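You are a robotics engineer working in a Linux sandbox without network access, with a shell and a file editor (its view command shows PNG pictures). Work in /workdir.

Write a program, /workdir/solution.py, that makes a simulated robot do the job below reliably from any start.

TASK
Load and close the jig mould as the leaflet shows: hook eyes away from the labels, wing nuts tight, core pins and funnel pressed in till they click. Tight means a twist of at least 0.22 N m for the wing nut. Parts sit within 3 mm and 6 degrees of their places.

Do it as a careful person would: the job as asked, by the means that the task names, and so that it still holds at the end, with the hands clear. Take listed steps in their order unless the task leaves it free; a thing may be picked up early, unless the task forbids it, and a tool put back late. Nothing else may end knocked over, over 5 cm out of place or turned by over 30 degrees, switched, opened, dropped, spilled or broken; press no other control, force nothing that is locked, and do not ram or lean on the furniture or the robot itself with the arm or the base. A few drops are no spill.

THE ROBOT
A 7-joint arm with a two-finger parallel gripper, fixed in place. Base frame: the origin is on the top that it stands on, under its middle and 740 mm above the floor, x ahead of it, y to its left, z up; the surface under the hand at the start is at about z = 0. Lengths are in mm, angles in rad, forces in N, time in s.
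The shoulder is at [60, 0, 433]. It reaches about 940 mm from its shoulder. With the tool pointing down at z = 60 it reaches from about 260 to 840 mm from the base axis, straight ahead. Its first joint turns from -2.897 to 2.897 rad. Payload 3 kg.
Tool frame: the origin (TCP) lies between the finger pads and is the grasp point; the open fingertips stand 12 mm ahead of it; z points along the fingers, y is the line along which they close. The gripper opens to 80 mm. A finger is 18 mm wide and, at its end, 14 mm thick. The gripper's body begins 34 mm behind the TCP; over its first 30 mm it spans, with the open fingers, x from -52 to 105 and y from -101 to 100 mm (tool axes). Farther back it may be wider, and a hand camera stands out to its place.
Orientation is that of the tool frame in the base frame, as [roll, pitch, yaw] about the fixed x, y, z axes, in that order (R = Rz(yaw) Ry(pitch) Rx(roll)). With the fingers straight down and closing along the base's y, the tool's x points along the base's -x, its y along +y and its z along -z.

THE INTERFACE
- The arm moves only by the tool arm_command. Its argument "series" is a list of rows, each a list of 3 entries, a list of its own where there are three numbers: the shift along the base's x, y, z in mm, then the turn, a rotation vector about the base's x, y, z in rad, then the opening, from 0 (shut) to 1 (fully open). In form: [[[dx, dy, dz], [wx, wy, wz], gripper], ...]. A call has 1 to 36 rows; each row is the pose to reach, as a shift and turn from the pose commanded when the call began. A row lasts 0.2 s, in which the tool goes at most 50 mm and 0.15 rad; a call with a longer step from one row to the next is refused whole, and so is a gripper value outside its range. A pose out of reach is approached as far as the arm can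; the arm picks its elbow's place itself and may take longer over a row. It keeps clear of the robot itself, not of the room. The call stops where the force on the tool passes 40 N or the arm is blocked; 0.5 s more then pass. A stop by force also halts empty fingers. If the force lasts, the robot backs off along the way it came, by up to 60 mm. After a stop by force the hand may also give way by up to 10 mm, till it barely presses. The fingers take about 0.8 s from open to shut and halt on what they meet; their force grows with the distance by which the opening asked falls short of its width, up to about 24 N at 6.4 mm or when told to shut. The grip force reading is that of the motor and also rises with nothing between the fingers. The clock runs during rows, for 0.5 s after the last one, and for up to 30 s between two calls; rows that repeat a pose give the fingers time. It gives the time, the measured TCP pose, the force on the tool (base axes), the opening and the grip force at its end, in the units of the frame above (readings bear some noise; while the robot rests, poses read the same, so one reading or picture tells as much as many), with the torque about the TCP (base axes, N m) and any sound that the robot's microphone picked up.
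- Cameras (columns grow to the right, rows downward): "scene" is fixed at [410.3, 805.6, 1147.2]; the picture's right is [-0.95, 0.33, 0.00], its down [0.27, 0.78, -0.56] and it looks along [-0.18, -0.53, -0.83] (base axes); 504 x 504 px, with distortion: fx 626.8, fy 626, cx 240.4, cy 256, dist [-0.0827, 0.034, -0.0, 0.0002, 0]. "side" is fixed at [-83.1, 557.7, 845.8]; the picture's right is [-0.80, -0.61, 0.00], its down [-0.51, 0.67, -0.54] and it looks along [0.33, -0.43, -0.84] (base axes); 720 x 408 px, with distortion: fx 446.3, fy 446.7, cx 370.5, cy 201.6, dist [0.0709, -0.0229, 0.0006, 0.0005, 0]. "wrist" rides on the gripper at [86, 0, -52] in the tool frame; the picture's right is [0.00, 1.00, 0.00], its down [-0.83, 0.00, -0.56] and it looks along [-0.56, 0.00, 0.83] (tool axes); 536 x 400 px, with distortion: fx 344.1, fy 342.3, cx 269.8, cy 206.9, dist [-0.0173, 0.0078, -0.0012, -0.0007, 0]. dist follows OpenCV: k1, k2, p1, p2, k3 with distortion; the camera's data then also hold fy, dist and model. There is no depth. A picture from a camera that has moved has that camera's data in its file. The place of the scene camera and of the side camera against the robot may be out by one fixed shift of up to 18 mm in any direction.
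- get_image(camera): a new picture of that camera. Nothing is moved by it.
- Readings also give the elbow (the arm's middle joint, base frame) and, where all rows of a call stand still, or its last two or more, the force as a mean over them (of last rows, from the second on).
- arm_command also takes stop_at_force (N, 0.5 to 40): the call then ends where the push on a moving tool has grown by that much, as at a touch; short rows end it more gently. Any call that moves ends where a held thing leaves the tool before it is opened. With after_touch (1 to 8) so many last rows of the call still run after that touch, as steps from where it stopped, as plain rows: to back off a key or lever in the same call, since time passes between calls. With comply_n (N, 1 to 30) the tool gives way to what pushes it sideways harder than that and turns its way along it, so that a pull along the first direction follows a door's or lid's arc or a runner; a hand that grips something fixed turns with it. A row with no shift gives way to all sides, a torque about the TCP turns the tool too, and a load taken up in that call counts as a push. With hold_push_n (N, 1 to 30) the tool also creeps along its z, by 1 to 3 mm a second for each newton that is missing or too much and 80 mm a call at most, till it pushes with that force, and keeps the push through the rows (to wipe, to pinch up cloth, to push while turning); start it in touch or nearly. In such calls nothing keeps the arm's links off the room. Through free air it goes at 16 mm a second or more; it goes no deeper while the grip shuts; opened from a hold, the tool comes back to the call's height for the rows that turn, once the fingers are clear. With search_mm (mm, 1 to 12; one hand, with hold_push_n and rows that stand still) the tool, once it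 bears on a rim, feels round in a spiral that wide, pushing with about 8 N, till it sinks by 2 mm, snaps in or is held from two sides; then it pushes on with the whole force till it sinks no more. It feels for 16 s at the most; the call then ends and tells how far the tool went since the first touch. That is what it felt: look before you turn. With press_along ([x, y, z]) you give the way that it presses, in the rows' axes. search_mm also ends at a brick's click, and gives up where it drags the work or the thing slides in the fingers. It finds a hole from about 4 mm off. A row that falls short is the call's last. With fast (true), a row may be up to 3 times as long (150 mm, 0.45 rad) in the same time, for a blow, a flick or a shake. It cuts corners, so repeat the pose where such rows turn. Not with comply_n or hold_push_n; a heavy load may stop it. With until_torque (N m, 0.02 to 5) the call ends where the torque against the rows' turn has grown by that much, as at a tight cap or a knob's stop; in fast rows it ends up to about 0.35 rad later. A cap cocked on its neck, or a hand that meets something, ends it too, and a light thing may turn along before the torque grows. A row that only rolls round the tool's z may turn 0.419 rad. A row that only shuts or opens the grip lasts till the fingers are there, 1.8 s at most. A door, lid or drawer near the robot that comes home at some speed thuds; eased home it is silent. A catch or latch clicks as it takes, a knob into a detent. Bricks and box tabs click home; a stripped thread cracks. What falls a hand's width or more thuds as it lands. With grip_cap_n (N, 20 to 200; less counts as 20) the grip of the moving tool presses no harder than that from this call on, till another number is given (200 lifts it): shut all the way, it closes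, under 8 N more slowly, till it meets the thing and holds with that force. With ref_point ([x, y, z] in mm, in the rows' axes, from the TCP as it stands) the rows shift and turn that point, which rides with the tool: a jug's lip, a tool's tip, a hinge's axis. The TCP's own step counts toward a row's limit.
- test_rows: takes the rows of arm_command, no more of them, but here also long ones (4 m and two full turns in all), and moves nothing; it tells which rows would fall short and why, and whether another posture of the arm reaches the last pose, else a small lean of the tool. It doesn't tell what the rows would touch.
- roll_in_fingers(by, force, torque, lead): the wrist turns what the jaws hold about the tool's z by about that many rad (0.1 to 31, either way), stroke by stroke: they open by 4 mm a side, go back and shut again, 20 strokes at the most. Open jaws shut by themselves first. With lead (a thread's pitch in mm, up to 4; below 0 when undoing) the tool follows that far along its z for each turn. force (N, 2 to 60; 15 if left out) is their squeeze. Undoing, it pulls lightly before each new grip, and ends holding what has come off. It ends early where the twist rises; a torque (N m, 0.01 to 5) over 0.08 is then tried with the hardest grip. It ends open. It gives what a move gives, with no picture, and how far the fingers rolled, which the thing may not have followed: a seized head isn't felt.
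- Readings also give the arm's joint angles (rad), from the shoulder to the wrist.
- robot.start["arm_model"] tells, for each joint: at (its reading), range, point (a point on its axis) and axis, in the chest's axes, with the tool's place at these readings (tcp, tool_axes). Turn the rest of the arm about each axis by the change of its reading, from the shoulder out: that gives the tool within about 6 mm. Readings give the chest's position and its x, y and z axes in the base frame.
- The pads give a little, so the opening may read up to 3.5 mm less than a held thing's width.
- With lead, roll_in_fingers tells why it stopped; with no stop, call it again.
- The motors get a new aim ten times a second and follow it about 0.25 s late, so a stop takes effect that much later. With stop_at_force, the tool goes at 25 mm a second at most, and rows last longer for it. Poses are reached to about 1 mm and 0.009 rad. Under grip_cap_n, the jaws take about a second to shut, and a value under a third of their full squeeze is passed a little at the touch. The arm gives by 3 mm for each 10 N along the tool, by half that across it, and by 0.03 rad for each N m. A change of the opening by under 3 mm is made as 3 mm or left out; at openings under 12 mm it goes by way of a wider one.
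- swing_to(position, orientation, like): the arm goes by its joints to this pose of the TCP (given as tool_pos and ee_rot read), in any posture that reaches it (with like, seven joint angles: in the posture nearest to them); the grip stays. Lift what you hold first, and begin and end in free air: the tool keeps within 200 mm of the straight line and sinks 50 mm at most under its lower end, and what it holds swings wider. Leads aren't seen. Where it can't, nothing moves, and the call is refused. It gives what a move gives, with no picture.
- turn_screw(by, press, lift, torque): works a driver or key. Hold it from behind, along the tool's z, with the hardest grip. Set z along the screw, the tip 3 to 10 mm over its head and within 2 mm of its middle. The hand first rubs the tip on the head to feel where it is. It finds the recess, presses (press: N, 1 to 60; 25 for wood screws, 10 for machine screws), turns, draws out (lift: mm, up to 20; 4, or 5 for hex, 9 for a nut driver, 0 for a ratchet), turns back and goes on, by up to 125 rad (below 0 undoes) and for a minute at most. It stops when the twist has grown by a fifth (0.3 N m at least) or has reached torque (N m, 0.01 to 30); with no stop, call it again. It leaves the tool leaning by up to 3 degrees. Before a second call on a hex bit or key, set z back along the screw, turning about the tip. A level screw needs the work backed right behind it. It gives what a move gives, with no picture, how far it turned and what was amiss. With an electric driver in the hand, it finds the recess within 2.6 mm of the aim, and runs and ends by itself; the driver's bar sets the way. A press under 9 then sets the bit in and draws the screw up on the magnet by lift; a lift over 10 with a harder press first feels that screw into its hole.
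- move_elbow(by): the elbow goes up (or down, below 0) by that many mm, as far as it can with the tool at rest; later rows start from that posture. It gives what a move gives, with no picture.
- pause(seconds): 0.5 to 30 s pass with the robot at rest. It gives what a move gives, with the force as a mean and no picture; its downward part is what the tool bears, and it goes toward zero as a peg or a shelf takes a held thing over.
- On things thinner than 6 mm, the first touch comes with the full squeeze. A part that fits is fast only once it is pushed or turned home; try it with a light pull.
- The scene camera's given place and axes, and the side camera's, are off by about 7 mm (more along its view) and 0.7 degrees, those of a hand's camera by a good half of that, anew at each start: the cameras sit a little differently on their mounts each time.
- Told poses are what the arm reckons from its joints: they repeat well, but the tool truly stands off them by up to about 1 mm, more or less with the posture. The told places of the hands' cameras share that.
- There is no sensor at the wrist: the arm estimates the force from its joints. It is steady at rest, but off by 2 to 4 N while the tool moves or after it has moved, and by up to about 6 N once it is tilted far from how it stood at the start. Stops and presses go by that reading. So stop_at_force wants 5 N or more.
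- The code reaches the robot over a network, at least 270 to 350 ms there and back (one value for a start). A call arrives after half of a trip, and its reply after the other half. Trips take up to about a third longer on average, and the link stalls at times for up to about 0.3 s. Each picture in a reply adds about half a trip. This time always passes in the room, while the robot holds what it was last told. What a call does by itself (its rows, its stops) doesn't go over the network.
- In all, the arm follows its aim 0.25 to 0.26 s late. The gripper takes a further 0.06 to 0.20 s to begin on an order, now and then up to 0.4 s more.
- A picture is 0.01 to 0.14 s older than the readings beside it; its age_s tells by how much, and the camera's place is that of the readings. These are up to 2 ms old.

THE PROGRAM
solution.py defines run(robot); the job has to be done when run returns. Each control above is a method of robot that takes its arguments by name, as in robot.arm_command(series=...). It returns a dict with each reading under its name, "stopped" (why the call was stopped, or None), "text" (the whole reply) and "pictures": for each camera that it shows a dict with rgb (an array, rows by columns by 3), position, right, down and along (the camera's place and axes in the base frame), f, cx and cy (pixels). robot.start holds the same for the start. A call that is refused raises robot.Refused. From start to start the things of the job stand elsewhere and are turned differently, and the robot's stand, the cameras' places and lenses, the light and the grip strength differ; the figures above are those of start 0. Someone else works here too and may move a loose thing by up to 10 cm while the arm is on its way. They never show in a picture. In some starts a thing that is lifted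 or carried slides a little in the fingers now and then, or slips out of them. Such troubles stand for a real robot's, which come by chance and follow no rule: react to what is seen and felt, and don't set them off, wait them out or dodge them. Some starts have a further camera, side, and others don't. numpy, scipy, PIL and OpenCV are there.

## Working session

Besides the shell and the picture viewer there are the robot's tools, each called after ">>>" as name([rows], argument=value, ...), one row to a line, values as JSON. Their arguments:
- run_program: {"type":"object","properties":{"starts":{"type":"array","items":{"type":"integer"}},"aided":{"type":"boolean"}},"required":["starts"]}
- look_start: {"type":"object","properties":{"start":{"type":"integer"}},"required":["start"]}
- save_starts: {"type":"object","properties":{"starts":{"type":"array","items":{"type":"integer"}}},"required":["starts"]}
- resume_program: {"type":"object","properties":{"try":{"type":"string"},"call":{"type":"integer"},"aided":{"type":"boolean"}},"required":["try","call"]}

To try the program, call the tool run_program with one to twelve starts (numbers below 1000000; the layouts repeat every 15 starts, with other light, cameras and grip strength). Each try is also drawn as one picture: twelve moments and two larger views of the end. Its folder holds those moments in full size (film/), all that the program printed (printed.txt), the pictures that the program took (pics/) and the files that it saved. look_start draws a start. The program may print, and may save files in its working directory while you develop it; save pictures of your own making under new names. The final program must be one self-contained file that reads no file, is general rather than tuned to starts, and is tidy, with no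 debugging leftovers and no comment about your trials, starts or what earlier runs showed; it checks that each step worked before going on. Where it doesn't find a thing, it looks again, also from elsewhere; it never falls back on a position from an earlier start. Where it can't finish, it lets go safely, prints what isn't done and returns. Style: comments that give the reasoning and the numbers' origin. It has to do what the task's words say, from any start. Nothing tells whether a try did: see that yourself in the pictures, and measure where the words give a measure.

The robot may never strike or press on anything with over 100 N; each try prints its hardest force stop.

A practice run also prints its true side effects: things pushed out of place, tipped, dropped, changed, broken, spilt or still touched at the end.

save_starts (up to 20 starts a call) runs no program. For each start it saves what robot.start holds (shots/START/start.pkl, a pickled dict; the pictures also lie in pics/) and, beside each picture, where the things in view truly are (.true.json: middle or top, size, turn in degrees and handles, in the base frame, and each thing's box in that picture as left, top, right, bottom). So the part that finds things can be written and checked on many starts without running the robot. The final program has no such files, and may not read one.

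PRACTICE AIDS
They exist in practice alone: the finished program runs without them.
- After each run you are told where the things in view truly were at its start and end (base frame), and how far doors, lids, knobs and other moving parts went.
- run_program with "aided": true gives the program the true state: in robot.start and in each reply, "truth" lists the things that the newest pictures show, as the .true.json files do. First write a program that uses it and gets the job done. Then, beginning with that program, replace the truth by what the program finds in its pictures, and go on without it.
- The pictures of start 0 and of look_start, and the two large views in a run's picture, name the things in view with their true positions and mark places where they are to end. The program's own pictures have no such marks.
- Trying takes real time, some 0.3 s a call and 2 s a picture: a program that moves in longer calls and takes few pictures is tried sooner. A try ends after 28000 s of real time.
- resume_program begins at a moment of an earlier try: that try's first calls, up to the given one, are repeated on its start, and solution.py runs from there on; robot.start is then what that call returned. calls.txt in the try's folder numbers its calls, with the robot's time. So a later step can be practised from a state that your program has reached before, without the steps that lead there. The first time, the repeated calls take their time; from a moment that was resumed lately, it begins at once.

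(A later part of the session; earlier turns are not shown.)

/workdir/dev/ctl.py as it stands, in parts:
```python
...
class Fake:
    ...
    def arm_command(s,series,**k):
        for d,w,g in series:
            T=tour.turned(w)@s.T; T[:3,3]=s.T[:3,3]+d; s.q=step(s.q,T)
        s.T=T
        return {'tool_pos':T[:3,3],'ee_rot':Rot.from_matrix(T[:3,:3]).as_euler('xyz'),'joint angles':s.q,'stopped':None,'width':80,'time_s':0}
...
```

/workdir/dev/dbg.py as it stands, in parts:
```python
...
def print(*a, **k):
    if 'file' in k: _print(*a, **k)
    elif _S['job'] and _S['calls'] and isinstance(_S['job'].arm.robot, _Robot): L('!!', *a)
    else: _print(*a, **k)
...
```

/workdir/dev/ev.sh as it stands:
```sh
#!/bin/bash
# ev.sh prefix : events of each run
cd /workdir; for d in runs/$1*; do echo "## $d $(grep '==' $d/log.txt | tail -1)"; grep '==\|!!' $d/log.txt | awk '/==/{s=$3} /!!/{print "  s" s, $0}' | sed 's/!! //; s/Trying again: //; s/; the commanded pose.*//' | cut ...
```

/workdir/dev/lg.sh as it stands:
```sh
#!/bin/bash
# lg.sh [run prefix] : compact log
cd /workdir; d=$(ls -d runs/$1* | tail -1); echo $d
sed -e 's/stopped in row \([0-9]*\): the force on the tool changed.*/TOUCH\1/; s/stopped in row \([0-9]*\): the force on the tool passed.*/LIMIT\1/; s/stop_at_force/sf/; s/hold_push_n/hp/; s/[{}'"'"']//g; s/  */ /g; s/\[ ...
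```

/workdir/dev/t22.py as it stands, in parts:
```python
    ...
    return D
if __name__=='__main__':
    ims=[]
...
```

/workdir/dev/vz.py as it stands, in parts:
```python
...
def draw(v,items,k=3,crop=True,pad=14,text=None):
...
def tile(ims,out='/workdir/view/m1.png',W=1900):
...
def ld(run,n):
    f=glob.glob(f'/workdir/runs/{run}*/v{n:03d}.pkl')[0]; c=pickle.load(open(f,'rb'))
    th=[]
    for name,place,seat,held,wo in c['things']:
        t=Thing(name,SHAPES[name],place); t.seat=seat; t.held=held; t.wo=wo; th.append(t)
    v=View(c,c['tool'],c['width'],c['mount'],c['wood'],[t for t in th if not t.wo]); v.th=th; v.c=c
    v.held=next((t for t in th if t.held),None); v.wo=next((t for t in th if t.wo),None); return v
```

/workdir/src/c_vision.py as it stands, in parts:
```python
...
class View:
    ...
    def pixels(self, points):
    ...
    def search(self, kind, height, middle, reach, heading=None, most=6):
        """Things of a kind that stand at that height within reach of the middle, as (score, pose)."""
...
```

```bash
cd /workdir; dev/ev.sh 046
```

```text
## runs/046_start103 [882] == 28 clearing the hand t 1475.5 cpu 116 wall 2393 
  s28 [886] The mould is loaded and closed.
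## runs/046_start91 [1058] == 28 clearing the hand t 1745.2 cpu 212 wall 2366 
  s3 [193] DROP yellow insert at [313.8, 360.0, 114.6] t 320.5 
  s3 [193] the arm stopped in row 4: the held thing left the tool.
  s3 [243] no yellow insert is in sight.
  s3 [292] FAILED Lost('no yellow insert is in sight') 
  s7 [390] FAILED IndexError('list index out of range') Traceback (most recent call last):
  s11 [490] no dowel is in sight.
  s22 [928] no way to the cover's boss.
  s22 [928] no way to the cover's boss.
  s22 [928] FAILED NoWay("no way to the cover's boss") 
  s28 [1062] The mould is loaded and closed.
## runs/046_start92 [2212] == 28 clearing the hand t 4004.3 cpu 939 wall 3749 
  s7 [272] the hook does not lie in its place.
  s7 [324] no room can be made round the rack.
  s7 [324] FAILED NoWay('no room can be made round the rack') 
  s8 [324] no room can be made round the rack.
  s8 [324] no room can be made round the rack.
  s8 [324] FAILED NoWay('no room can be made round the rack') 
  s12 [428] the cover does not go down.
  s12 [480] no cover is in sight.
  s12 [529] FAILED Lost('no cover is in sight') 
  s13 [529] FAILED IndexError('list index out of range') File "solution.py", line 1643, in persist
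  s14 [543] the mould is not where it was.
  s14 [621] the mould is not where it was.
  s14 [701] FAILED Lost('the mould is not where it was') 
  s15 [727] the mould is not where it was.
  s15 [814] the mould is not where it was.
  s15 [900] FAILED Lost('the mould is not where it was') 
  s16 [927] the mould is not where it was.
  s16 [1010] the mould is not where it was.
  s16 [1090] FAILED Lost('the mould is not where it was') 
  s17 [1099] FAILED ValueError('min() iterable argument is empty') Traceback (most recent call last):
  s18 [1116] the mould is not where it was.
  s18 [1203] the mould is not where it was.
  s18 [1288] FAILED Lost('the mould is not where it was') 
  s19 [1300] FAILED ValueError('min() iterable argument is empty') Traceback (most recent call last):
  s20 [1300] FAILED ValueError('min() iterable argument is empty') Traceback (most recent call last):
  s21 [1300] FAILED ValueError('min() iterable argument is empty') Traceback (most recent call last):
  s22 [1300] FAILED IndexError('list index out of range') persist
  s23 [1318] the mould is not where it was.
  s23 [1407] the mould is not where it was.
  s23 [1481] FAILED Lost('the mould is not where it was') 
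  s24 [1509] the mould is not where it was.
  s24 [1585] the mould is not where it was.
  s24 [1662] FAILED Lost('the mould is not where it was') 
  s25 [1690] the mould is not where it was.
  s25 [1765] the mould is not where it was.
  s25 [1848] FAILED Lost('the mould is not where it was') 
  s26 [1874] the mould is not where it was.
  s26 [1947] the mould is not where it was.
  s26 [2023] FAILED Lost('the mould is not where it was') 
  s27 [2048] the mould is not where it was.
  s27 [2124] the mould is not where it was.
  s27 [2200] FAILED Lost('the mould is not where it was') 
  s28 [2215] The mould is loaded and closed.
## runs/046_start96 [930] == 28 clearing the hand t 1595.2 cpu 131 wall 1929 
  s15 [442] FAILED KeyError(<<run_path>.Shape object at 0x7f0b94a197f0>) ^^^^^^^^^^^^^^^^^^^^^^^^^^^^^^^^^^^^^
  s26 [733] the mould is not where it was.
  s26 [783] the mould is not where it was.
  s26 [832] FAILED Lost('the mould is not where it was') 
  s27 [853] the fingers did not close on the funnel.
  s27 [890] the fingers did not close on the funnel.
  s27 [929] FAILED Lost('the fingers did not close on the funnel') 
  s28 [933] The mould is loaded and closed.
## runs/046_start97 [995] == 28 clearing the hand t 1713.2 cpu 352 wall 2382 
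  s8 [314] the hook does not lie in its place.
  s8 [368] no room can be made round the rack.
  s8 [368] FAILED NoWay('no room can be made round the rack') 
  s9 [368] the rack does not go back to its place.
  s9 [421] the rack does not go back to its place.
  s9 [470] FAILED Trouble('the rack does not go back to its place') 
  s11 [504] no dowel is in sight.
  s26 [995] FAILED KeyError(<<run_path>.Shape object at 0x7f202757f130>) ^^^^^^^^^^^^^^^^^^^^^^^^^^^^^^^^^^^^^
  s27 [995] FAILED KeyError(<<run_path>.Shape object at 0x7f20270d0850>) ^^^^^^^^^^^^^^^^^^^^^^^^^^^^^^^^^^^^^
  s28 [998] The mould is loaded and closed.
## runs/046_start99 [1863] == 28 clearing the hand t 3101.6 cpu 459 wall 2745 
  s7 [314] the hook is not where it was.
  s7 [322] FAILED FellShort('the arm did not get there') 
  s8 [322] no room can be made round the rack.
  s8 [322] no room can be made round the rack.
  s8 [322] FAILED NoWay('no room can be made round the rack') 
  s9 [322] the rack does not go back to its place.
  s9 [323] FAILED Trouble('the mould was not found again') 
  s12 [392] FAILED KeyError(<<run_path>.Shape object at 0x7f3612ac0640>) ^^^^^^^^^^^^^^^^^^^^^^^^^^^^^^^^^^^^^
  s13 [392] FAILED IndexError('list index out of range') File "solution.py", line 1643, in persist
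  s14 [418] the washer does not lie in its place.
  s14 [499] the washer does not lie in its place.
  s14 [550] FAILED Lost('no washer is in sight') 
  s15 [550] no washer is in sight.
  s15 [599] no washer is in sight.
  s15 [649] FAILED Lost('no washer is in sight') 
  s16 [663] DROP wing nut at [348.7, 199.3, 115.9] t 1105.7 heard: thud
  s16 [663] the arm stopped in row 7: the held thing left the tool.
  s17 [758] no room to turn the wing nut.
  s17 [824] no room to turn the wing nut.
  s17 [888] FAILED Trouble('no room to turn the wing nut') 
  s20 [992] no room to turn the wing nut.
  s20 [1058] no room to turn the wing nut.
  s20 [1124] FAILED Trouble('no room to turn the wing nut') 
  s22 [1144] FAILED IndexError('list index out of range') persist
  s23 [1185] the core pin did not click home.
  s23 [1259] the arm stopped in row 3: the force on the tool passed its limit at 41 N (the readings are from after the stop).
  s23 [1264] DROP core pin at [335.4, -23.1, 115.0] t 2085.8 heard: thud
  s23 [1264] FAILED Trouble('the arm stopped in row 9: the held thing left the tool') 
  s24 [1303] the core pin did not click home.
  s24 [1399] the core pin did not click home.
  s24 [1463] FAILED Lost('the core pin is not where it was') 
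  s25 [1467] the core pin is not where it was.
  s25 [1530] the core pin is not where it was.
  s25 [1593] FAILED Lost('the core pin is not where it was') 
  s26 [1599] the core pin is not where it was.
  s26 [1654] the core pin is not where it was.
  s26 [1711] FAILED Lost('the core pin is not where it was') 
  s27 [1749] the funnel did not click home.
  s27 [1806] no funnel is in sight.
  s27 [1863] FAILED Lost('no funnel is in sight') 
  s28 [1866] The mould is loaded and closed.
```

```bash
cd /workdir; seg(){ W=${W:-150} dev/lg.sh $1 | awk -v a="== $2 " -v b="== $3 " 'index($0,b){exit} index($0,a){f=1} f' ; }; declare -f seg > dev/seg.sh; W=400 dev/lg.sh 046_start92 | sed -n 2,5p | grep -v cmd; seg 046_start92 5 8 | grep -v swing | cut -c1-130| head -70
```

```text
[0] == 0 finding the parts t 0.0 cpu 0 wall 0 00:44
[34] survey 10 views; mount [0.2 -1.7 -3.9 -0.1 0.1 -0.1] strangers 26 cpu 48
[34] mould base 288,-55,-135; leaflet 480,-251,-135; cover 398,-149,-127; red insert 311,175,-152; blue insert 515,20,-152; yellow insert 502,132,-144; green insert 280,101,-157; funnel 221,-445,-0; core pin 161,-436,-0; core pin 237,-314,-0; core pin 186,-395,-0; core pin 212,-355,-0; wing nut 591,107,103; wing nut 608,221,50; washer 390,233,-0; washer 549,235,-0; hook 136,-289,-135; hook 102,-32
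[34] == 1 insert 1 t 71.7 cpu 48 wall 164 
[191] == 5 hook 1 t 307.7 cpu 60 wall 361 
[196] v35 measure hook True err [-0.3 1.5 0.4] 0.6
[198] v36 measure hook True err [-0.1 1.1 0.4] 0.1
[200] cmd sf: 7 z 28.6 F [0.0, 0.7, -0.6] T 0.08 w 16.3 
[201] picked hook [-9. 6.5 10.2 180. 0. 90.] w 0.8 q [-1.26 0.69 0.08 2.5 -2.43 0.08 -1.14]
[209] v37 held 0.75 [-0.7 0. 0.2 0. -0.1 0.] err [-0.7 0.4 0.4] 0.1
[209] v37 mould 0.84 [289.41 -55.29 0.14] -134.96
[212] v38 held 0.82 [-0.7 -0.1 0.2 0.1 -0.1 -0.1] err [-0.2 1. 0.8] 0.2
[212] v38 mould 0.79 [289.04 -55.18 0.2] -135.12
[214] cmd sf: 6 z 48.3 F [-1.5, -0.2, -0.2] T -0.03 w 0.8 TOUCH5
[214] let go at 4.1
[219] v39 mould 0.82 [289.37 -55.05 0.26] -135.0
[219] v39 inspect [1. -0.6 -0.1 0.2 -0. 1.7] err [-0.6 1. -0.] 0.0
[219] == 6 hook 2 t 344.1 cpu 63 wall 392 
[224] v40 measure hook True err [-0.1 1.6 0.4] 0.6
[226] v41 measure hook True err [-0.1 1.5 0.4] 0.3
[227] cmd sf: 7 z 28.1 F [-1.9, -0.9, -1.6] T 0.11 w 16.5 
[228] picked hook [-9. 6.5 10.2 180. 0. 90.] w 0.8 q [-1.45 0.7 0.08 2.49 -2.31 0.07 -1.45]
[233] v42 held 0.77 [-0.1 0. -0.2 -0. -0.1 0.] err [-0. 0.7 0.1] 0.1
[233] v42 mould 0.86 [289.88 -55.25 -0.03] -134.91
[236] v43 held 0.82 [-0.1 -0.1 -0.2 0. -0.1 -0.] err [-0.5 1.1 -0.2] 0.1
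[236] v43 mould 0.78 [289.51 -54.84 0.06] -134.99
[239] cmd sf: 6 z 48.5 F [-0.5, 1.1, -2.0] T 0.16 w 0.8 TOUCH4
[239] let go at 4.9
[244] v44 mould 0.83 [289.5 -54.85 0.22] -134.96
[244] v44 inspect [1. -0.1 -0.1 -0.2 0. 0.9] err [-0.3 2.1 -0.1] 0.0
[244] == 7 hook 3 t 378.5 cpu 65 wall 420 
[249] v45 measure hook True err [0.2 1.3 0.4] 0.2
[251] v46 measure hook True err [0.3 1.7 0.4] 0.3
[253] cmd sf: 7 z 28.5 F [-2.2, 0.5, -0.7] T 0.1 w 15.8 
[254] picked hook [-9. 6.5 10.2 180. 0. 90.] w 0.8 q [-1.62 0.71 -0.04 2.42 -2.01 -0.03 -2.]
[259] v47 held 0.77 [-0. 0. 0.1 -0. -0.1 0.] err [-0.7 1.2 -0.2] 0.2
[259] v47 mould 0.86 [289.77 -54.89 0.2] -135.01
[262] v48 held 0.8 [-3.8 0.2 3.7 -0.2 0.5 0.2] err [-3.6 4. -3.7] 0.1
[262] v48 mould 0.79 [289.89 -54.96 0.19] -135.08
[264] v49 held 0.82 [-3.7 0.3 3.6 -0.3 0.5 0.2] err [-3.7 3.9 -3.5] 0.0
[264] v49 mould 0.82 [289.64 -54.84 0.09] -135.05
[267] cmd sf: 6 z 47.9 F [-1.0, 1.4, -0.1] T 0.09 w 0.8 TOUCH6
[267] let go at 0.5
[272] v50 mould 0.85 [289.7 -55. 0.41] -134.98
[272] v50 inspect [0.1 4.2 -0.1 -0.1 0. -0.4] err [-3.9 4.3 -0.9] 0.0
[272] !! Trying again: the hook does not lie in its place.
[281] v51 mould 0.85 [289.21 -54.63 0.49] -135.08
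[324] survey 13 views; mount [0.2 -1.7 -3.9 -0.1 0.1 -0.1] strangers 26 cpu 101
[324] mould base 289,-55,-135; leaflet 480,-251,-135; rack 153,-272,-135; cover 398,-149,-127; core pin 161,-437,0; core pin 186,-
[324] == 7 hook 3 t 515.5 cpu 101 wall 531 
[324] !! Trying again: no room can be made round the rack.
[324] == 7 hook 3 t 515.5 cpu 101 wall 532 
[324] !! FAILED NoWay(no room can be made round the rack) 
```

```bash
cd /workdir/dev; cat > t25.py <<'E'
from vz import *
run=sys.argv[1]; ims=[]
for n in map(int,sys.argv[2:]):
    v=ld(run,n); it=[(t.shape,t.place) for t in v.th if t.held or t.wo]
    ims.append(draw(v,it,k=float(os.environ.get('K',1.15)),crop=bool(os.environ.get('CROP')),text=str(n)))
tile(ims)
E
python t25.py 046_start92 47 48 50
```

```text
(no output)
```

View /workdir/view/m1.png

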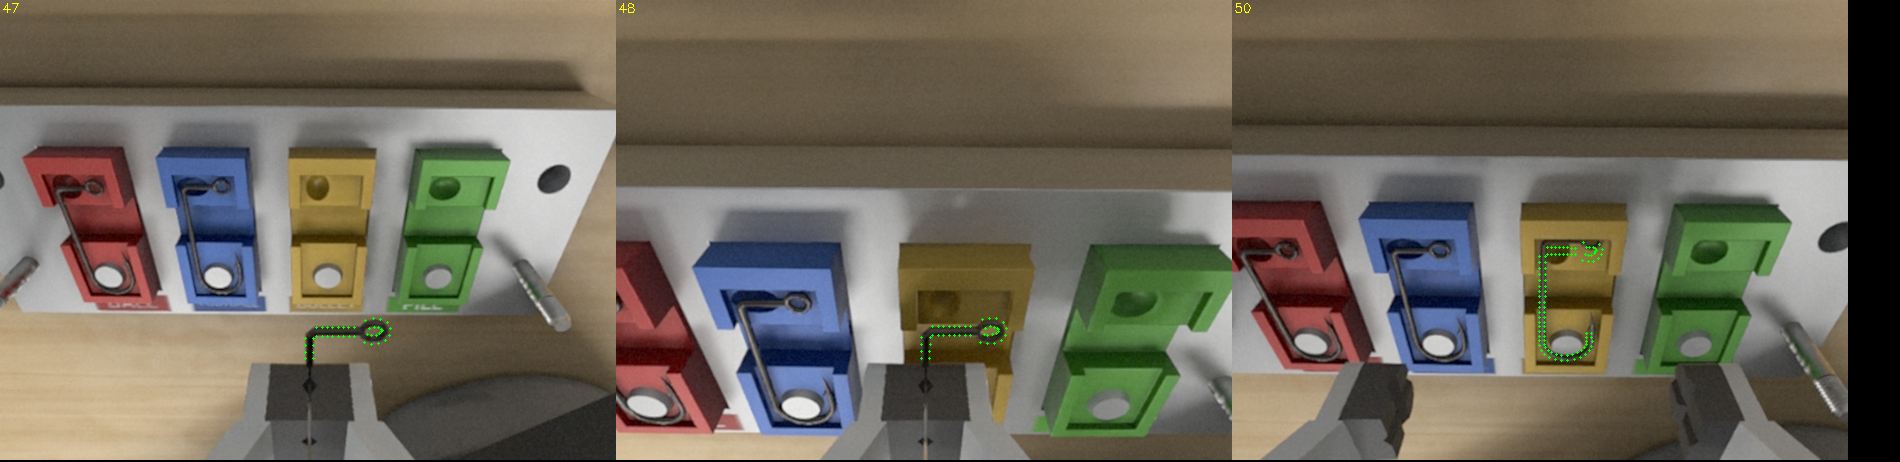

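```bash
cd /workdir/dev; cat > t26.py <<'E'
import re,glob,sys
import numpy as np
for f in sorted(sum([glob.glob(f'/workdir/runs/{p}*/log.txt') for p in sys.argv[1:]],[])):
    last=None; name=''; n=0; out=[]
    for l in open(f):
        if ' picked ' in l: name=l.split('picked')[1].split('[')[0].strip(); last=np.zeros(6); n+=1
        m=re.search(r'v(\d+) held (\S+) \[(.*?)\] ?(err \[(.*?)\])?',l)
        if m:
            e=np.array(m[3].split(),float); err=np.array(m[5].split(),float) if m[5] else np.zeros(3)
            if last is not None and (np.abs(e-last)[:3].max()>1.6 or np.abs(e-last)[3:].max()>2.5): out.append(f'{name[-6:]} v{m[1]} s{m[2]} x{e[0]:.1f} z{e[2]:.1f} p{e[4]:.0f} err {np.linalg.norm(err):.1f}')
            last=e
    print(f.split('/')[3],n,'picks:',' | '.join(out))
E
python t26.py 03[5-9] 04
```

```text
037_start15 1 picks: 
038_start15 3 picks: insert v28 s0.72 x-1.4 z-0.1 p4 err 0.9 | hook v41 s0.68 x-1.9 z2.9 p8 err 4.0
039_start15 4 picks: 
040_start15 12 picks: dowel v79 s0.89 x-2.5 z0.8 p-3 err 2.9 | washer v95 s0.77 x3.4 z-2.2 p1 err 4.2 | ng nut v107 s0.65 x6.4 z-3.9 p-0 err 6.4 | re pin v165 s0.82 x-1.2 z0.8 p4 err 0.0
041_start15 0 picks: 
042_start15 5 picks: 
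043_start32 3 picks: 
043_start36 0 picks: 
044_start61 0 picks: 
044_start62 0 picks: 
044_start63 22 picks: 
044_start64 0 picks: 
044_start65 0 picks: 
044_start66 0 picks: 
044_start67 0 picks: 
044_start68 0 picks: 
044_start69 2 picks: 
044_start70 0 picks: 
044_start73 0 picks: 
044_start74 0 picks: 
045_start75 14 picks: 
045_start77 16 picks: 
045_start85 15 picks: 
046_start103 20 picks: insert v27 s0.79 x0.4 z-1.2 p3 err 1.3
046_start91 19 picks: insert v29 s0.82 x-0.7 z-0.0 p3 err 1.6
046_start92 37 picks: hook v48 s0.8 x-3.8 z3.7 p0 err 6.5
046_start96 20 picks: insert v21 s0.83 x0.5 z-0.0 p-5 err 0.7 | re pin v112 s0.78 x-0.1 z0.5 p-5 err 0.0
046_start97 18 picks: 
046_start99 18 picks: ng nut v184 s0.74 x-0.8 z2.9 p-0 err 2.3
```

```bash
cd /workdir; . dev/seg.sh; W=420 dev/lg.sh 046_start97 | sed -n 4p; seg 046_start97 5 10 | grep -v 'swing\|mould 0\|measure hook' | cut -c1-110| awk '/== [67] /{s=1} /== 8 /{s=0} !s' | head -40
```

```text
[58] mould base 246,-333,-90; leaflet 512,-283,-94; cover 416,-333,-80; red insert 184,-33,-96; blue insert 393,-113,-81; yellow insert 346,-49,-85; green insert 93,-219,-69; core pin 327,-599,-0; core pin 353,-640,0; core pin 379,-680,-0; core pin 405,-720,0; wing nut 235,77,132; wing nut 393,68,25; washer 259,-7,-0; washer 265,-92,-0; hook 94,-539,-63; hook 115,-582,-64; hook 157,-668,-64; hook 136,-625,-64; funnel
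[215] == 5 hook 1 t 352.0 cpu 70 wall 385 
[224] cmd sf: 7 z 27.9 F [-1.3, -0.2, 1.8] T 0.05 w 16.1 
[225] picked hook [-9. 6.5 10.2 -180. 0. -90.] w 0.7 q [-1.18 1.06 -0.26 1.58 0.43 0.56 -2.13]
[231] v45 held 0.97 [0.2 0. -0.5 -0. -0.1 0.] err [0.2 0.2 0.5] 0.1
[234] v46 held 0.89 [0.3 -0. -0.5 0. -0.1 0.] err [0.1 -0.1 0.8] -0.3
[236] cmd sf: 6 z 48.3 F [0.1, -0.4, 1.9] T 0.08 w 0.7 TOUCH5
[236] let go at 4.9
[241] v47 inspect [-0.5 -1.7 -0. -0. -0.2 -2.8] err [2.7 -0.6 -0.3] 2.8
[291] == 8 hook 4 t 461.1 cpu 77 wall 474 
[299] cmd sf: 7 z 28.4 F [0.6, 1.1, 1.5] T -0.06 w 15.6 
[300] picked hook [-9. 6.5 10.2 -180. 0. -90.] w 0.7 q [-1.27 0.81 -0.17 2.12 0.51 0.25 -2.33]
[305] v60 held 0.97 [-0.2 0.1 -0.2 -0. -0. 0.] err [-0.2 -0.5 1.] -0.2
[308] v61 held 0.81 [-0.2 -0. -0.2 0.1 -0.1 0.] err [0.4 -0.1 0.9] -0.2
[309] cmd sf: 6 z 49.5 F [-0.4, -0.3, 2.0] T 0.06 w 0.7 TOUCH5
[309] let go at 4.9
[314] v62 inspect [0.6 2.5 -0.2 -0.3 -0.2 -0.1] err [0.8 0.8 -0.7] 0.0
[314] !! Trying again: the hook does not lie in its place.
[368] survey 13 views; mount [-0.4 -1.3 -9. -0.3 0. 0.1] strangers 18 cpu 116
[368] mould base 246,-335,-90; leaflet 512,-283,-94; rack 332,-958,86; cover 416,-333,-80; funnel 439,-670,0; 
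[368] == 8 hook 4 t 590.3 cpu 116 wall 584 
[368] !! Trying again: no room can be made round the rack.
[368] == 8 hook 4 t 590.3 cpu 146 wall 616 
[368] !! FAILED NoWay(no room can be made round the rack) 
[368] == 9 putting the hooks rack back t 590.3 cpu 148 wall 617 
[368] slide rack [331.5 -957.6 -0. 0. 0. 86.2] [-205.65 353.37]
[368] slid rack [-205.65 353.37] False
[368] slide rack [331.5 -957.6 -0. 0. 0. 86.2] [-205.65 353.37]
[368] slid rack [-205.65 353.37] False
[368] slide rack [331.5 -957.6 -0. 0. 0. 86.2] [-205.65 353.37]
[368] slid rack [-205.65 353.37] False
[368] !! Trying again: the rack does not go back to its place.
[421] survey 13 views; mount [-0.4 -1.3 -9. -0.3 0. 0.1] strangers 18 cpu 200
[421] mould base 246,-335,-90; leaflet 512,-283,-94; rack 131,-1023,88; cover 416,-333,-80; funnel 439,-671,0;
[421] == 9 putting the hooks rack back t 716.6 cpu 200 wall 723 
[421] slide rack [130.8 -1023.2 -0. 0. -0. 87.7] [-4.88 418.94]
[421] slid rack [-4.88 418.94] False
[421] slide rack [130.8 -1023.2 -0. 0. -0. 87.7] [-4.88 418.94]
[421] slid rack [-4.88 418.94] False
[421] slide rack [130.8 -1023.2 -0. 0. -0. 87.7] [-4.88 418.94]
[421] slid rack [-4.88 418.94] False
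```

```bash
cd /workdir; . dev/seg.sh; W=420 dev/lg.sh 046_start99 | sed -n 4p; seg 046_start99 5 10 | grep -v 'swing\|mould 0\|held 0' | cut -c1-110 | head -70
```

```text
[59] mould base 243,-34,-90; leaflet 471,10,-89; cover 406,-48,-94; red insert 133,248,-80; blue insert 390,157,-72; yellow insert 348,228,-114; green insert 186,127,-89; funnel 413,-378,-0; core pin 361,-303,-0; core pin 359,-351,-0; core pin 357,-399,-0; core pin 362,-255,0; wing nut 240,375,137; wing nut 418,344,93; washer 210,258,-0; washer 282,290,-0; hook 103,-338,-82; hook 83,-195,-82; hook 97,-290,-82; hook 9
[232] == 5 hook 1 t 384.9 cpu 73 wall 419 
[240] v45 measure hook True err [0.2 -0.6 0.4] 0.5
[242] v46 measure hook True err [0. -0.8 0.4] 0.5
[244] cmd sf: 7 z 28.4 F [1.1, 1.1, -0.8] T -0.06 w 15.9 
[245] picked hook [-9. 6.5 10.2 180. 0. 90.] w 0.6 q [-1.45 0.75 -0.13 2.3 -2.41 -0.13 -2.43]
[255] cmd sf: 6 z 48.3 F [0.3, 0.3, 1.5] T -0.14 w 0.6 TOUCH6
[255] let go at 3.8
[260] v49 inspect [0.8 0.7 -0.2 0.2 -0. 1.4] err [-1.3 0.6 -0.] 0.2
[260] == 6 hook 2 t 425.4 cpu 76 wall 452 
[266] v50 measure hook True err [-0.8 -0.1 0.4] 0.5
[268] v51 measure hook True err [-0.8 -0.3 0.4] 0.4
[270] cmd sf: 7 z 31.8 F [2.0, 1.1, 0.9] T -0.07 w 16.2 TOUCH11
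[271] cmd sf: 6 z 28.7 F [0.4, -0.1, -1.1] T -0.09 w 16.2 
[272] picked hook [-9. 6.5 10.2 180. 0. 90.] w 0.6 q [-1.62 0.7 0.01 2.44 -2.48 0.01 -2.42]
[283] cmd sf: 6 z 50.4 F [2.7, -0.9, -0.4] T -0.03 w 0.6 TOUCH5
[283] let go at 6.3
[288] v54 inspect [0.4 -0.2 -0.3 0.3 -0.1 0.6] err [-0.5 0.4 0.1] 0.3
[288] == 7 hook 3 t 470.0 cpu 79 wall 489 
[289] slide rack [92.9 -266.3 -0. -0. -0. -81.9] [-0. -70.]
[293] v55 follow rack [93.5 -273.9 -0. -0. -0. -81.9] 
[296] cmd sf: 6 z 30.0 F [0.9, 1.3, 0.7] T -0.04 w 0.0 TOUCH8
[297] cmd hp: 9 z 29.9 F [-0.2, 1.7, 9.3] T -0.04 w 0.0 
[298] cmd hp: 9 z 29.8 F [0.7, 4.5, 10.2] T -0.1 w 0.0 
[299] cmd hp: 9 z 29.8 F [1.6, 5.8, 9.0] T -0.08 w 0.0 
[300] cmd hp: 9 z 29.8 F [0.7, 6.2, 9.7] T -0.08 w 0.0 
[301] cmd hp: 9 z 29.8 F [3.4, 1.9, 8.2] T -0.05 w 0.0 
[302] cmd hp: 9 z 30.0 F [1.0, 4.3, 7.5] T -0.22 w 0.0 
[307] v56 follow rack [95.5 -359.5 -0. -0. -0. -82.] 
[307] slid rack [-0. -70.] True
[314] v57 measure hook False err [2.6 -23.9 0.4] 0.1
[314] !! Trying again: the hook is not where it was.
[319] cmd z 153.9 F [0.5, 0.6, 0.0] T -0.14 w 80.1 out of reach, approached as fa
[320] cmd z 159.4 F [1.0, 2.1, -2.3] T -0.1 w 80.1 out of reach, approached as fa
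[321] cmd z 162.4 F [0.1, 0.9, -1.6] T -0.1 w 80.1 out of reach, approached as fa
[322] cmd z 166.4 F [0.3, 1.5, 0.2] T -0.09 w 80.1 out of reach, approached as fa
[322] !! FAILED FellShort(the arm did not get there) 
[322] == 8 hook 4 t 528.8 cpu 82 wall 532 
[322] !! Trying again: no room can be made round the rack.
[322] == 8 hook 4 t 528.8 cpu 83 wall 533 
[322] !! Trying again: no room can be made round the rack.
[322] == 8 hook 4 t 528.8 cpu 84 wall 534 
[322] !! FAILED NoWay(no room can be made round the rack) 
[322] == 9 putting the hooks rack back t 528.8 cpu 85 wall 535 
[322] slide rack [95.5 -359.5 -0. -0. -0. -82.] [-2.61 93.2]
[322] slid rack [-2.61 93.2] False
[322] slide rack [95.5 -359.5 -0. -0. -0. -82.] [-2.61 93.2]
[322] slid rack [-2.61 93.2] False
[322] slide rack [95.5 -359.5 -0. -0. -0. -82.] [-2.61 93.2]
[322] slid rack [-2.61 93.2] False
[322] !! Trying again: the rack does not go back to its place.
[323] !! FAILED Trouble(the mould was not found again) 
```

```bash
cd /workdir; sed -n 314,324p runs/046_start99/calls.txt | cut -c1-260; . dev/seg.sh;  seg 046_start96 12 14 | grep -v 'swing' | cut -c1-120 | head -40
```

```text
314 511.6 s get_image
315 513.6 s arm_command
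316 514.3 s test_rows
317 519.3 s arm_command
318 524.2 s arm_command
319 525.5 s arm_command
320 526.6 s arm_command
321 527.7 s arm_command
322 528.8 s arm_command
323 536.1 s arm_command
324 541.3 s test_rows
[388] == 12 the cover t 647.8 cpu 74 wall 643 
[393] v63 measure cover True err [1. -0.5 -0.2] -0.2
[395] v64 measure cover True err [0.9 -0.7 -0.2] -0.2
[397] cmd sf: 7 z 25.2 F [-0.8, 1.9, 0.7] T 0.0 w 55.4 
[398] picked cover [0. -10. 25. -180. 0. -90.] w 32.0 q [-0.98 0.8 0.14 2.18 -0.55 0.2 -0.34]
[403] v65 held 0.79 [0.2 0. -0.2 0. -0. 0.4] err [0.1 -1. 0.6] -0.4
[403] v65 mould 0.84 [245.29 -335.64 0.41] -90.02
[406] v66 held 0.78 [0.3 -0. -0.3 0. 0.1 0.4] err [0.7 -1.2 0.4] 0.1
[406] v66 mould 0.74 [245.41 -335.78 0.45] -90.15
[409] cmd sf: 7 z 62.5 F [0.7, 4.1, -3.7] T -0.08 w 32.0 TOUCH22
[410] cmd hp: 8, comply_n: 2 z 61.7 F [-1.9, 4.9, 4.9] T -0.09 w 32.0 
[410] let go at 0.5
[415] v67 mould 0.32 [245.41 -335.78 0.45] -90.15
[415] v67 mould 0.31 [245.85 -335.49 0.45] -90.11
[415] v67 inspect [-0.4 0.6 0.6 1.1 0.1 0.1] err [0.4 -0.8 -0.6] -0.2
[415] == 13 drawing the mould out t 693.4 cpu 79 wall 685 
[415] draw to [245.41 -335.78]
```

```bash
cd /workdir; . dev/seg.sh;  seg 046_start96 14 17 | grep -v 'swing' | cut -c1-120 | head -30;  seg 046_start96 19 28 | grep -v 'swing\|held\|measure core\|cmd sf: 7' | cut -c1-110 | head -90
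```

```text
[415] == 14 washer 1 t 693.4 cpu 79 wall 685 
[420] v68 measure washer True err [0. -0.8 -0.] 0.0
[422] v69 measure washer True err [-0.3 -0.6 0.] 0.0
[424] cmd sf: 7 z 14.0 F [0.6, 4.0, 0.9] T -0.22 w 40.0 
[425] picked washer [0. 0. 14.5 180. 0. -45.] w 20.5 q [-1.08 0.77 0.3 2.61 -2.35 0.29 -0.85]
[430] v70 held 0.91 [0.2 0. -0.7 -0. -0.2 0.] err [0.2 -0.4 0.3] 0.0
[430] v70 mould 0.74 [245.19 -335.85 -0.67] -90.15
[433] v71 held 0.92 [0.3 0. -0.8 -0. -0.2 0.] err [0.3 -0.6 0.1] 0.0
[433] v71 mould 0.82 [244.71 -335.83 -0.74] -90.23
[436] cmd sf: 6 z 60.0 F [-0.2, 2.3, 1.7] T -0.05 w 20.3 TOUCH19
[436] let go at 0.8
[441] v72 mould 0.66 [244.9 -335.5 -0.76] -90.24
[441] v72 inspect [-0.7 -0.3 0.3 -0.1 -0. 0.] err [0.4 -0.4 -0.6] 0.0
[441] == 15 washer 2 t 736.2 cpu 81 wall 722 
[442] slide washer [216.5 28.7 -0. -0. -0. -0.] [30. 0.]
[442] !! FAILED KeyError(<<run_path>.Shape object at 0x7f0b94a197f0>) ^^^^^^^^^^^^^^^^^^^^^^^^^^^^^^^^^^^^^
 File "solution.py", line 1440, in make_room
 if roomy and self.slide(thing, shift, group[1:]):
 ~~~~~~~~~~^^^^^^^^^^^^^^^^^^^^^^^^^
 File "solution.py", line 2085, in g
 r = f(self, *a, **k)
 File "solution.py", line 1453, in slide
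 ways = sorted(TOUCHES[thing.shape], key=lambda touch: touch.cost + awkwardness(thing.place @ touch.place))
 ~~~~~~~^^^^^^^^^^^^^
KeyError: <<run_path>.Shape object at 0x7f0b94a197f0>

[442] == 16 wing nut 1 t 738.1 cpu 82 wall 724 
[446] v73 measure wing nut True err [0.2 -0.3 -0.5] 179.6
[448] v74 measure wing nut True err [0.3 -0.4 -0.5] 179.8
[450] cmd sf: 7 z 15.2 F [-0.8, 3.9, 0.4] T -0.14 w 34.4 
[532] == 19 tightening wing nut 2 t 908.7 cpu 89 wall 953 
[535] range [-2.7 3.2]
[536] v84 mould 0.51 [246.05 -333.57 1.2] -90.87
[536] v84 nut gap 6.88 -63 err [0.3 -0.3 0.8] 0.7
[541] stroke 5.0 borne 0.01 w 15.5
[545] stroke 5.0 borne 0.17 w 38.0
[549] stroke 5.0 borne 0.03 w 15.1
[553] stroke 4.9 borne 0.07 w 37.3
[554] v85 mould 0.68 [245.43 -334.54 0.71] -90.59
[554] v85 nut gap 2.57 58 err [0.3 -1.3 -0.] -179.3
[559] stroke 4.7 borne 0.02 w 15.1
[564] stroke 4.7 borne -0.08 w 37.3
[569] stroke 2.5 borne 0.01 w 15.1
[570] v86 mould 0.64 [246.27 -334.29 1.02] -90.76
[570] v86 nut gap 0.0 -84 err [0.8 -1. 0.7] 1.3
[575] stroke 3.5 borne 0.03 w 14.9
[576] v87 mould 0.62 [246.31 -334.17 0.95] -90.84
[576] v87 nut gap -0.21 76 err [0.7 -0.9 0.4] 0.4
[580] cmd until_torque: 0.4 z 71.4 F [1.1, 2.4, 0.7] T 0.1 w 14.6 stopped in row 21: the torque grew by the am
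[582] stroke 2.1 borne 1.01 w 15.3
[583] v88 mould 0.52 [246.14 -334.26 0.71] -91.03
[583] v88 nut gap -0.58 -7 err [0.1 -0.9 0.8] -1.0
[583] == 20 tightening wing nut 1 t 1030.5 cpu 92 wall 1196 
[589] v89 mould 0.69 [245.66 -334.6 -0.31] -90.73
[593] range [-3.2 1.2]
[594] v90 mould 0.76 [245.29 -334.61 -0.28] -90.8
[594] v90 nut gap 1.9 -25 err [-0.1 -1.3 0.3] 0.3
[598] stroke 4.4 borne 0.04 w 37.3
[603] stroke 3.1 borne 0.00 w 37.3
[608] stroke 1.1 borne 0.03 w 37.3
[609] v91 mould 0.66 [245.7 -334.46 0.24] -90.99
[609] v91 nut gap 0.0 26 err [0.7 -1.1 -0.1] -179.4
[614] stroke 3.4 borne 0.05 w 14.2
[615] v92 mould 0.58 [246.54 -334.31 -0.03] -90.52
[615] v92 nut gap -0.75 35 err [0.6 -1.1 -0.1] -0.3
[619] cmd until_torque: 0.4 z 70.4 F [-0.6, 2.1, 1.3] T 0.22 w 15.1 stopped in row 24: the torque grew by the 
[621] stroke 2.3 borne 1.01 w 16.0
[622] v93 mould 0.45 [246.52 -333.66 0.19] -90.19
[622] v93 nut gap -1.37 -61 err [-0.1 -0.6 -0.5] -0.2
[622] == 21 checking wing nut 2 t 1115.2 cpu 95 wall 1383 
[627] v94 mould 0.41 [245.7 -334.03 0.96] -90.65
[631] range [-2.9 3.2]
[632] v95 mould 0.44 [246.36 -334.59 0.66] -91.19
[632] v95 nut gap -0.46 -6 err [0. -1.2 0.9] -0.0
[636] cmd until_torque: 0.4 z 71.5 F [0.6, 1.8, 0.0] T 0.07 w 14.8 stopped in row 7: the torque grew by the am
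[638] stroke 0.6 borne 1.09 w 15.5
[639] v96 mould 0.47 [245.39 -334.65 0.27] -90.75
[639] v96 nut gap -0.42 -7 err [-0.1 -1.4 0.5] -0.8
[639] == 22 putting the mould back t 1139.9 cpu 96 wall 1420 
[639] draw to [244.93 -334.26]
[639] == 23 core pin 1 t 1139.9 cpu 96 wall 1420 
[650] picked core pin [0. 0. 14.5 180. 0. 112.5] w 12.8 q [-1.39 1.13 0.31 1.42 -0.46 0.67 0.3]
[655] v99 mould 0.5 [246.54 -334.23 0.92] -90.21
[658] v100 mould 0.45 [246.53 -333.55 1.2] -90.25
[661] cmd sf: 6 z 66.3 F [2.0, 3.0, 0.3] T -0.12 w 12.8 TOUCH8
[663] cmd hp: 18 z 61.0 F [-0.5, 3.8, 15.3] T -0.1 w 13.0 
[663] let go at -1.3
[666] == 24 core pin 2 t 1190.7 cpu 98 wall 1525 
[676] picked core pin [0. 0. 14.5 180. 0. 112.5] w 13.0 q [-1.33 1.05 0.28 1.58 -0.45 0.57 0.37]
[681] v103 mould 0.42 [246.53 -333.59 1.2] -89.77
[684] v104 mould 0.45 [246.01 -333.14 1.2] -90.06
[686] cmd sf: 6 z 66.8 F [0.1, 3.1, 0.9] T -0.14 w 13.1 TOUCH7
[688] cmd hp: 18 z 61.8 F [-1.0, 3.9, 17.4] T -0.21 w 13.1 
[688] let go at 0.5
[691] == 25 core pin 3 t 1230.7 cpu 100 wall 1594 
[700] picked core pin [0. 0. 14.5 180. 0. 112.5] w 13.0 q [-1.26 0.99 0.26 1.7 -0.45 0.52 0.46]
[705] v107 mould 0.45 [245.88 -333. 1.2] -90.35
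[708] v108 mould 0.44 [245.67 -333.09 1.2] -90.83
[711] cmd sf: 6 z 74.5 F [0.2, 2.7, 1.1] T -0.04 w 13.0 TOUCH3
[713] cmd hp: 18 z 64.8 F [-2.3, 5.1, 16.0] T -0.07 w 13.0 
[713] let go at 2.0
[716] == 26 core pin 4 t 1269.8 cpu 102 wall 1664 
[725] picked core pin [0. 0. 14.5 180. 0. 135.] w 13.0 q [-1.43 1.22 0.34 1.25 -0.47 0.75 -0.16]
[730] v111 mould 0.48 [245.93 -332.59 1.2] -91.0
[733] v112 mould 0.38 [245.93 -332.59 1.2] -91.0
[733] v112 mould 0.38 [247.66 -331.24 1.2] -90.75
[733] !! Trying again: the mould is not where it was.
[733] put back
[741] cmd sf: 6 z 32.4 F [0.9, 3.4, 4.3] T 0.17 w 12.8 
[751] v114 mould 0.8 [245.74 -334.56 0.91] -90.76
[769] survey 5 views; mount [-1.5 1.2 0.1 -0.3 -0.2 -0.4] strangers 4 cpu 110
[769] mould base 246,-335,-91; leaflet 510,-329,-94; rack 106,-621,-78; funnel 397,-670,-0; core pin 337,-666,
[769] == 26 core pin 4 t 1350.9 cpu 110 wall 1744 
[778] picked core pin [0. 0. 14.5 180. 0. 135.] w 13.0 q [-1.45 1.22 0.37 1.25 -0.53 0.76 -0.13]
[783] v122 mould 0.29 [245.74 -334.56 0.91] -90.76
[783] v122 mould 0.41 [246.64 -331.37 1.2] -88.84
[783] !! Trying again: the mould is not where it was.
[783] put back
[790] cmd sf: 6 z 32.6 F [0.6, 3.5, 1.2] T -0.1 w 13.0 TOUCH15
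[800] v124 mould 0.81 [246. -334.54 0.74] -90.8
```

```bash
cd /workdir; . dev/seg.sh;  seg 046_start96 27 28 | grep -v 'swing' | cut -c1-150 | head -8; seg 046_start103 27 28 | grep -v 'swing' | cut -c1-150 | head -18; seg 046_start97 25 27 | grep -v 'swing' | cut -c1-150 | grep 'pick\|slide';  seg 046_start91 22 23 | cut -c1-150 | head -3; seg 046_start91 13 14 | cut -c1-150 | head -12; cat dev/off.py; ls shots | tr '\n' ' '
```

```text
[842] == 27 the funnel t 1468.4 cpu 120 wall 1843 
[846] v134 measure funnel True 
[848] v135 measure funnel True 
[850] cmd sf: 7 z 35.8 F [2.1, 1.5, -0.1] T -0.05 w 46.1 
[853] !! Trying again: the fingers did not close on the funnel.
[861] v136 mould 0.81 [245.9 -334.68 0.57] -90.77
[879] survey 5 views; mount [-1.5 1.2 0.1 -0.3 -0.2 -0.4] strangers 4 cpu 125
[879] mould base 246,-335,-91; leaflet 510,-329,-94; rack 106,-621,-78; funnel 396,-671,-0; core pin 337,-665,-0; washer 216,29,-0
[854] == 27 the funnel t 1425.9 cpu 114 wall 2318 
[860] v126 measure funnel True 
[862] v127 measure funnel True 
[864] cmd sf: 7 z 35.2 F [-1.1, 1.7, 1.0] T -0.01 w 45.6 
[865] picked funnel [0. 0. 17. 180. 0. 112.5] w 29.4 q [-1.42 0.69 0. 2.44 -0.27 0.01 0.02]
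[871] v128 held 0.99 [0.2 -0.1 -0.6 -0.3 0.1 -0.] 
[871] v128 mould 0.69 [288.78 -53.43 -0.63] -135.52
[874] v129 held 0.99 [0.3 -0.1 -0.6 -0.4 0.1 -0.] 
[874] v129 mould 0.67 [288.62 -52.91 -0.88] -135.5
[877] cmd sf: 6 z 85.6 F [-0.7, 2.6, 0.0] T -0.04 w 29.4 TOUCH11
[878] cmd hp: 20, search_mm: 4 z 84.0 F [0.0, 1.4, -0.8] T 0.03 w 29.4 stopped in row 5: it sank and bears again, or is held from t heard: snap
[879] cmd hp: 18 z 83.8 F [-1.3, 0.3, 15.6] T 0.01 w 29.4 
[879] let go at 0.8
[978] picked core pin [0. 0. 14.5 180. 0. 112.5] w 12.7 q [1.58 -1.47 -2.36 0.98 -0.98 1.01 0.38]
[995] slide core pin [404.6 -720.5 18. -0. -0. -0.] [-11.48 27.72]
 if roomy and self.slide(thing, shift, group[1:]):
 File "solution.py", line 1453, in slide
[927] == 22 putting the mould back t 1520.5 cpu 202 wall 1976 
[927] draw to [243.73 63.7]
[928] !! Trying again: no way to the covers boss.
[604] == 13 drawing the mould out t 991.0 cpu 181 wall 884 
[604] draw to [309.39 65.4]
[609] v119 mould 0.8 [244.39 64.89 0.22] -89.72
[611] cmd sf: 7 z 62.8 F [0.7, -0.3, 2.2] T -0.11 w 55.9 
[613] cmd z 63.5 F [-20.2, -1.0, 2.1] T -0.01 w 31.3 
[617] v120 mould 0.19 [309.39 64.63 0.22] -89.72
[617] v120 mould 0.75 [300.99 62.85 -0.09] -84.62
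[620] swing [0.698, 0.614, -0.609, 2.363, -2.204, -0.422, -1.888]
[624] v121 mould 0.77 [300.82 62.81 0.38] -84.71
[626] cmd sf: 7 z 63.6 F [-1.0, -0.6, 1.0] T 0.03 w 56.2 
[628] cmd z 64.0 F [-19.3, -4.7, 4.8] T -0.04 w 31.8 
[632] v122 mould 0.7 [306.61 66.1 0.24] -85.13
"""offline job from a saved state, with a robot that only follows the chain model"""
from vz import *
import zlib,base64
class R:
    class Refused(Exception): pass
    start=dict(width=80.)
    def test_rows(s,series): return dict(text='')
def job_of(run,step):
    f=glob.glob(f'/workdir/runs/{run}*/state_{step:02d}.pk')[0]
    S.STATE=base64.b64encode(zlib.compress(open(f,'rb').read())); r=R(); j=Job(r); S._load(j,r)
    T=hand(400,0,CARRY,0); ch=j.arm.chain
    st=pickle.load(open('/workdir/shots/0/start.pkl','rb')); p0=read(st)
    q,_=ch.follow(st['joint angles'],arc(to_polar(p0),to_polar(T)))
    j.arm.reading=dict(tool_pos=T[:3,3],ee_rot=Rotation.from_matrix(T[:3,:3]).as_euler('xyz'),width=80.,time_s=0,force=[0,0,0]); j.arm.reading['joint angles']=q[0]; j.arm.error=np.zeros(3)
    return j
def top(j,extra=(),k=.9,text=''):
    im=np.full((int(1150*k),int(900*k),3),255,np.uint8); px=lambda p:(int((p[0]+120)*k),int((420-p[1])*k))
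    def bx(B,col):
        for m,a,b,c in B:
            P=np.array([px(m+i*a+l*b+n*c) for i in(-1,1) for l in(-1,1) for n in(-1,1)]); cv2.polylines(im,[cv2.convexHull(P)],True,col,1)
    bx(STAND,(170,170,170)); bx(j.bench.strangers,(200,200,255))
    for t in j.bench.things: bx(moved(t.place,t.shape.boxes),(0,0,0))
    for B in extra: bx(B,(0,0,255))
    cv2.putText(im,text,(3,14),0,.5,0); return im
0 1 10 11 12 13 14 15 2 3 4 5 6 7 8 9 
```

```bash
cd /workdir/dev; cat t22.py | head -20; cat > t27.py <<'E'
from vz import *
import glob
def best(run,pt,lo,hi,k=3,r=45):
    out=[]
    for n in range(lo,hi):
        try: v=ld(run,n)
        except IndexError: break
        uv=v.pixels(np.array([pt],float))[0]
        if (uv>60).all() and (uv<v.size-60).all():
            im=v.picture['rgb'][int(uv[1])-r:int(uv[1])+r,int(uv[0])-r:int(uv[0])+r,::-1]
            out.append(cv2.putText(cv2.resize(im,None,fx=k,fy=k,interpolation=cv2.INTER_CUBIC),str(n),(2,12),0,.45,(0,255,255)))
    return out
if __name__=='__main__':
    tile(best('046_start91',(320,319,9),30,60,r=55)[:2]+best('046_start96',(396,-671,38),134,136,r=58))
E
python t27.py; grep -n "picked yellow" ../runs/046_start91/log.txt
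```

```text
from vz import *
import re
def drops(pre='045'):
    D=[]
    for f in sorted(glob.glob(f'/workdir/runs/{pre}*/log.txt')):
        for m in re.finditer(r'DROPPED (.*) (table|mould) \[ *(\S+) +(\S+) *\] v (\S+) views from (\d+)',open(f).read()):
            D.append((f.split('/')[-2],m[1],m[2],np.array([float(m[3]),float(m[4])]),float(m[5]),int(m[6])))
    return D
if __name__=='__main__':
    ims=[]
    for k,(run,name,where,xy,v,n) in enumerate(drops()):
        if sys.argv[1]!=where: continue
        w=ld(run,n); im=w.picture['rgb'][10:330,70:470,::-1]; im=cv2.resize((255*(im/255.)**.7).astype(np.uint8),None,fx=.78,fy=.78,interpolation=cv2.INTER_AREA)
        cv2.putText(im,f'{k} {name} v{v:.0f}',(2,12),0,.45,(255,255,255)); ims.append(im)
    tile(ims,W=1880)
78:[191]  picked yellow insert [  0.  -14.   23.5 180.    0.   90. ] w 31.3 q [ 0.65  0.76  0.13  2.33 -0.98  0.1  -1.46]
```

View /workdir/view/m1.png

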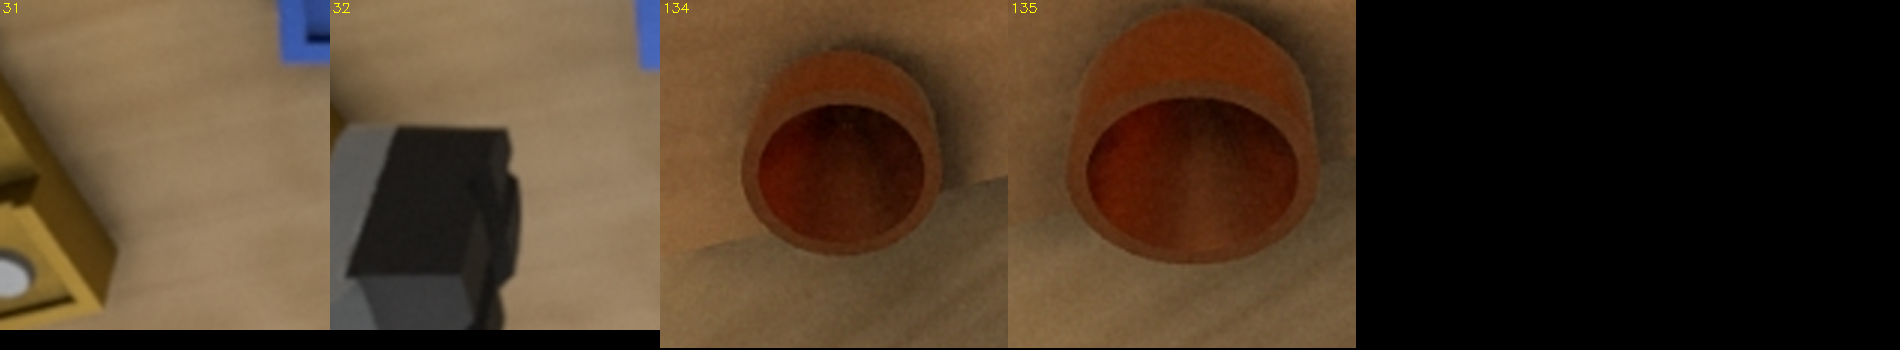

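```bash
cd /workdir/dev; python -c "
from t27 import *
tile(best('046_start91',(320,319,9),34,62,r=55,k=2)[:6])"; cd ..; cat > solution.py <<'E'
def run(robot):
    print(robot.start['text'][:400])
    for g in (0,0,0.6,0):
        r=robot.arm_command(series=[[[0,0,0],[0,0,0],g]]); print(r['width'],r['gripper_force'],r['force'],r['time_s'],r['stopped'])
    robot.get_image(camera='wrist')
E
```

```text
(no output)
```

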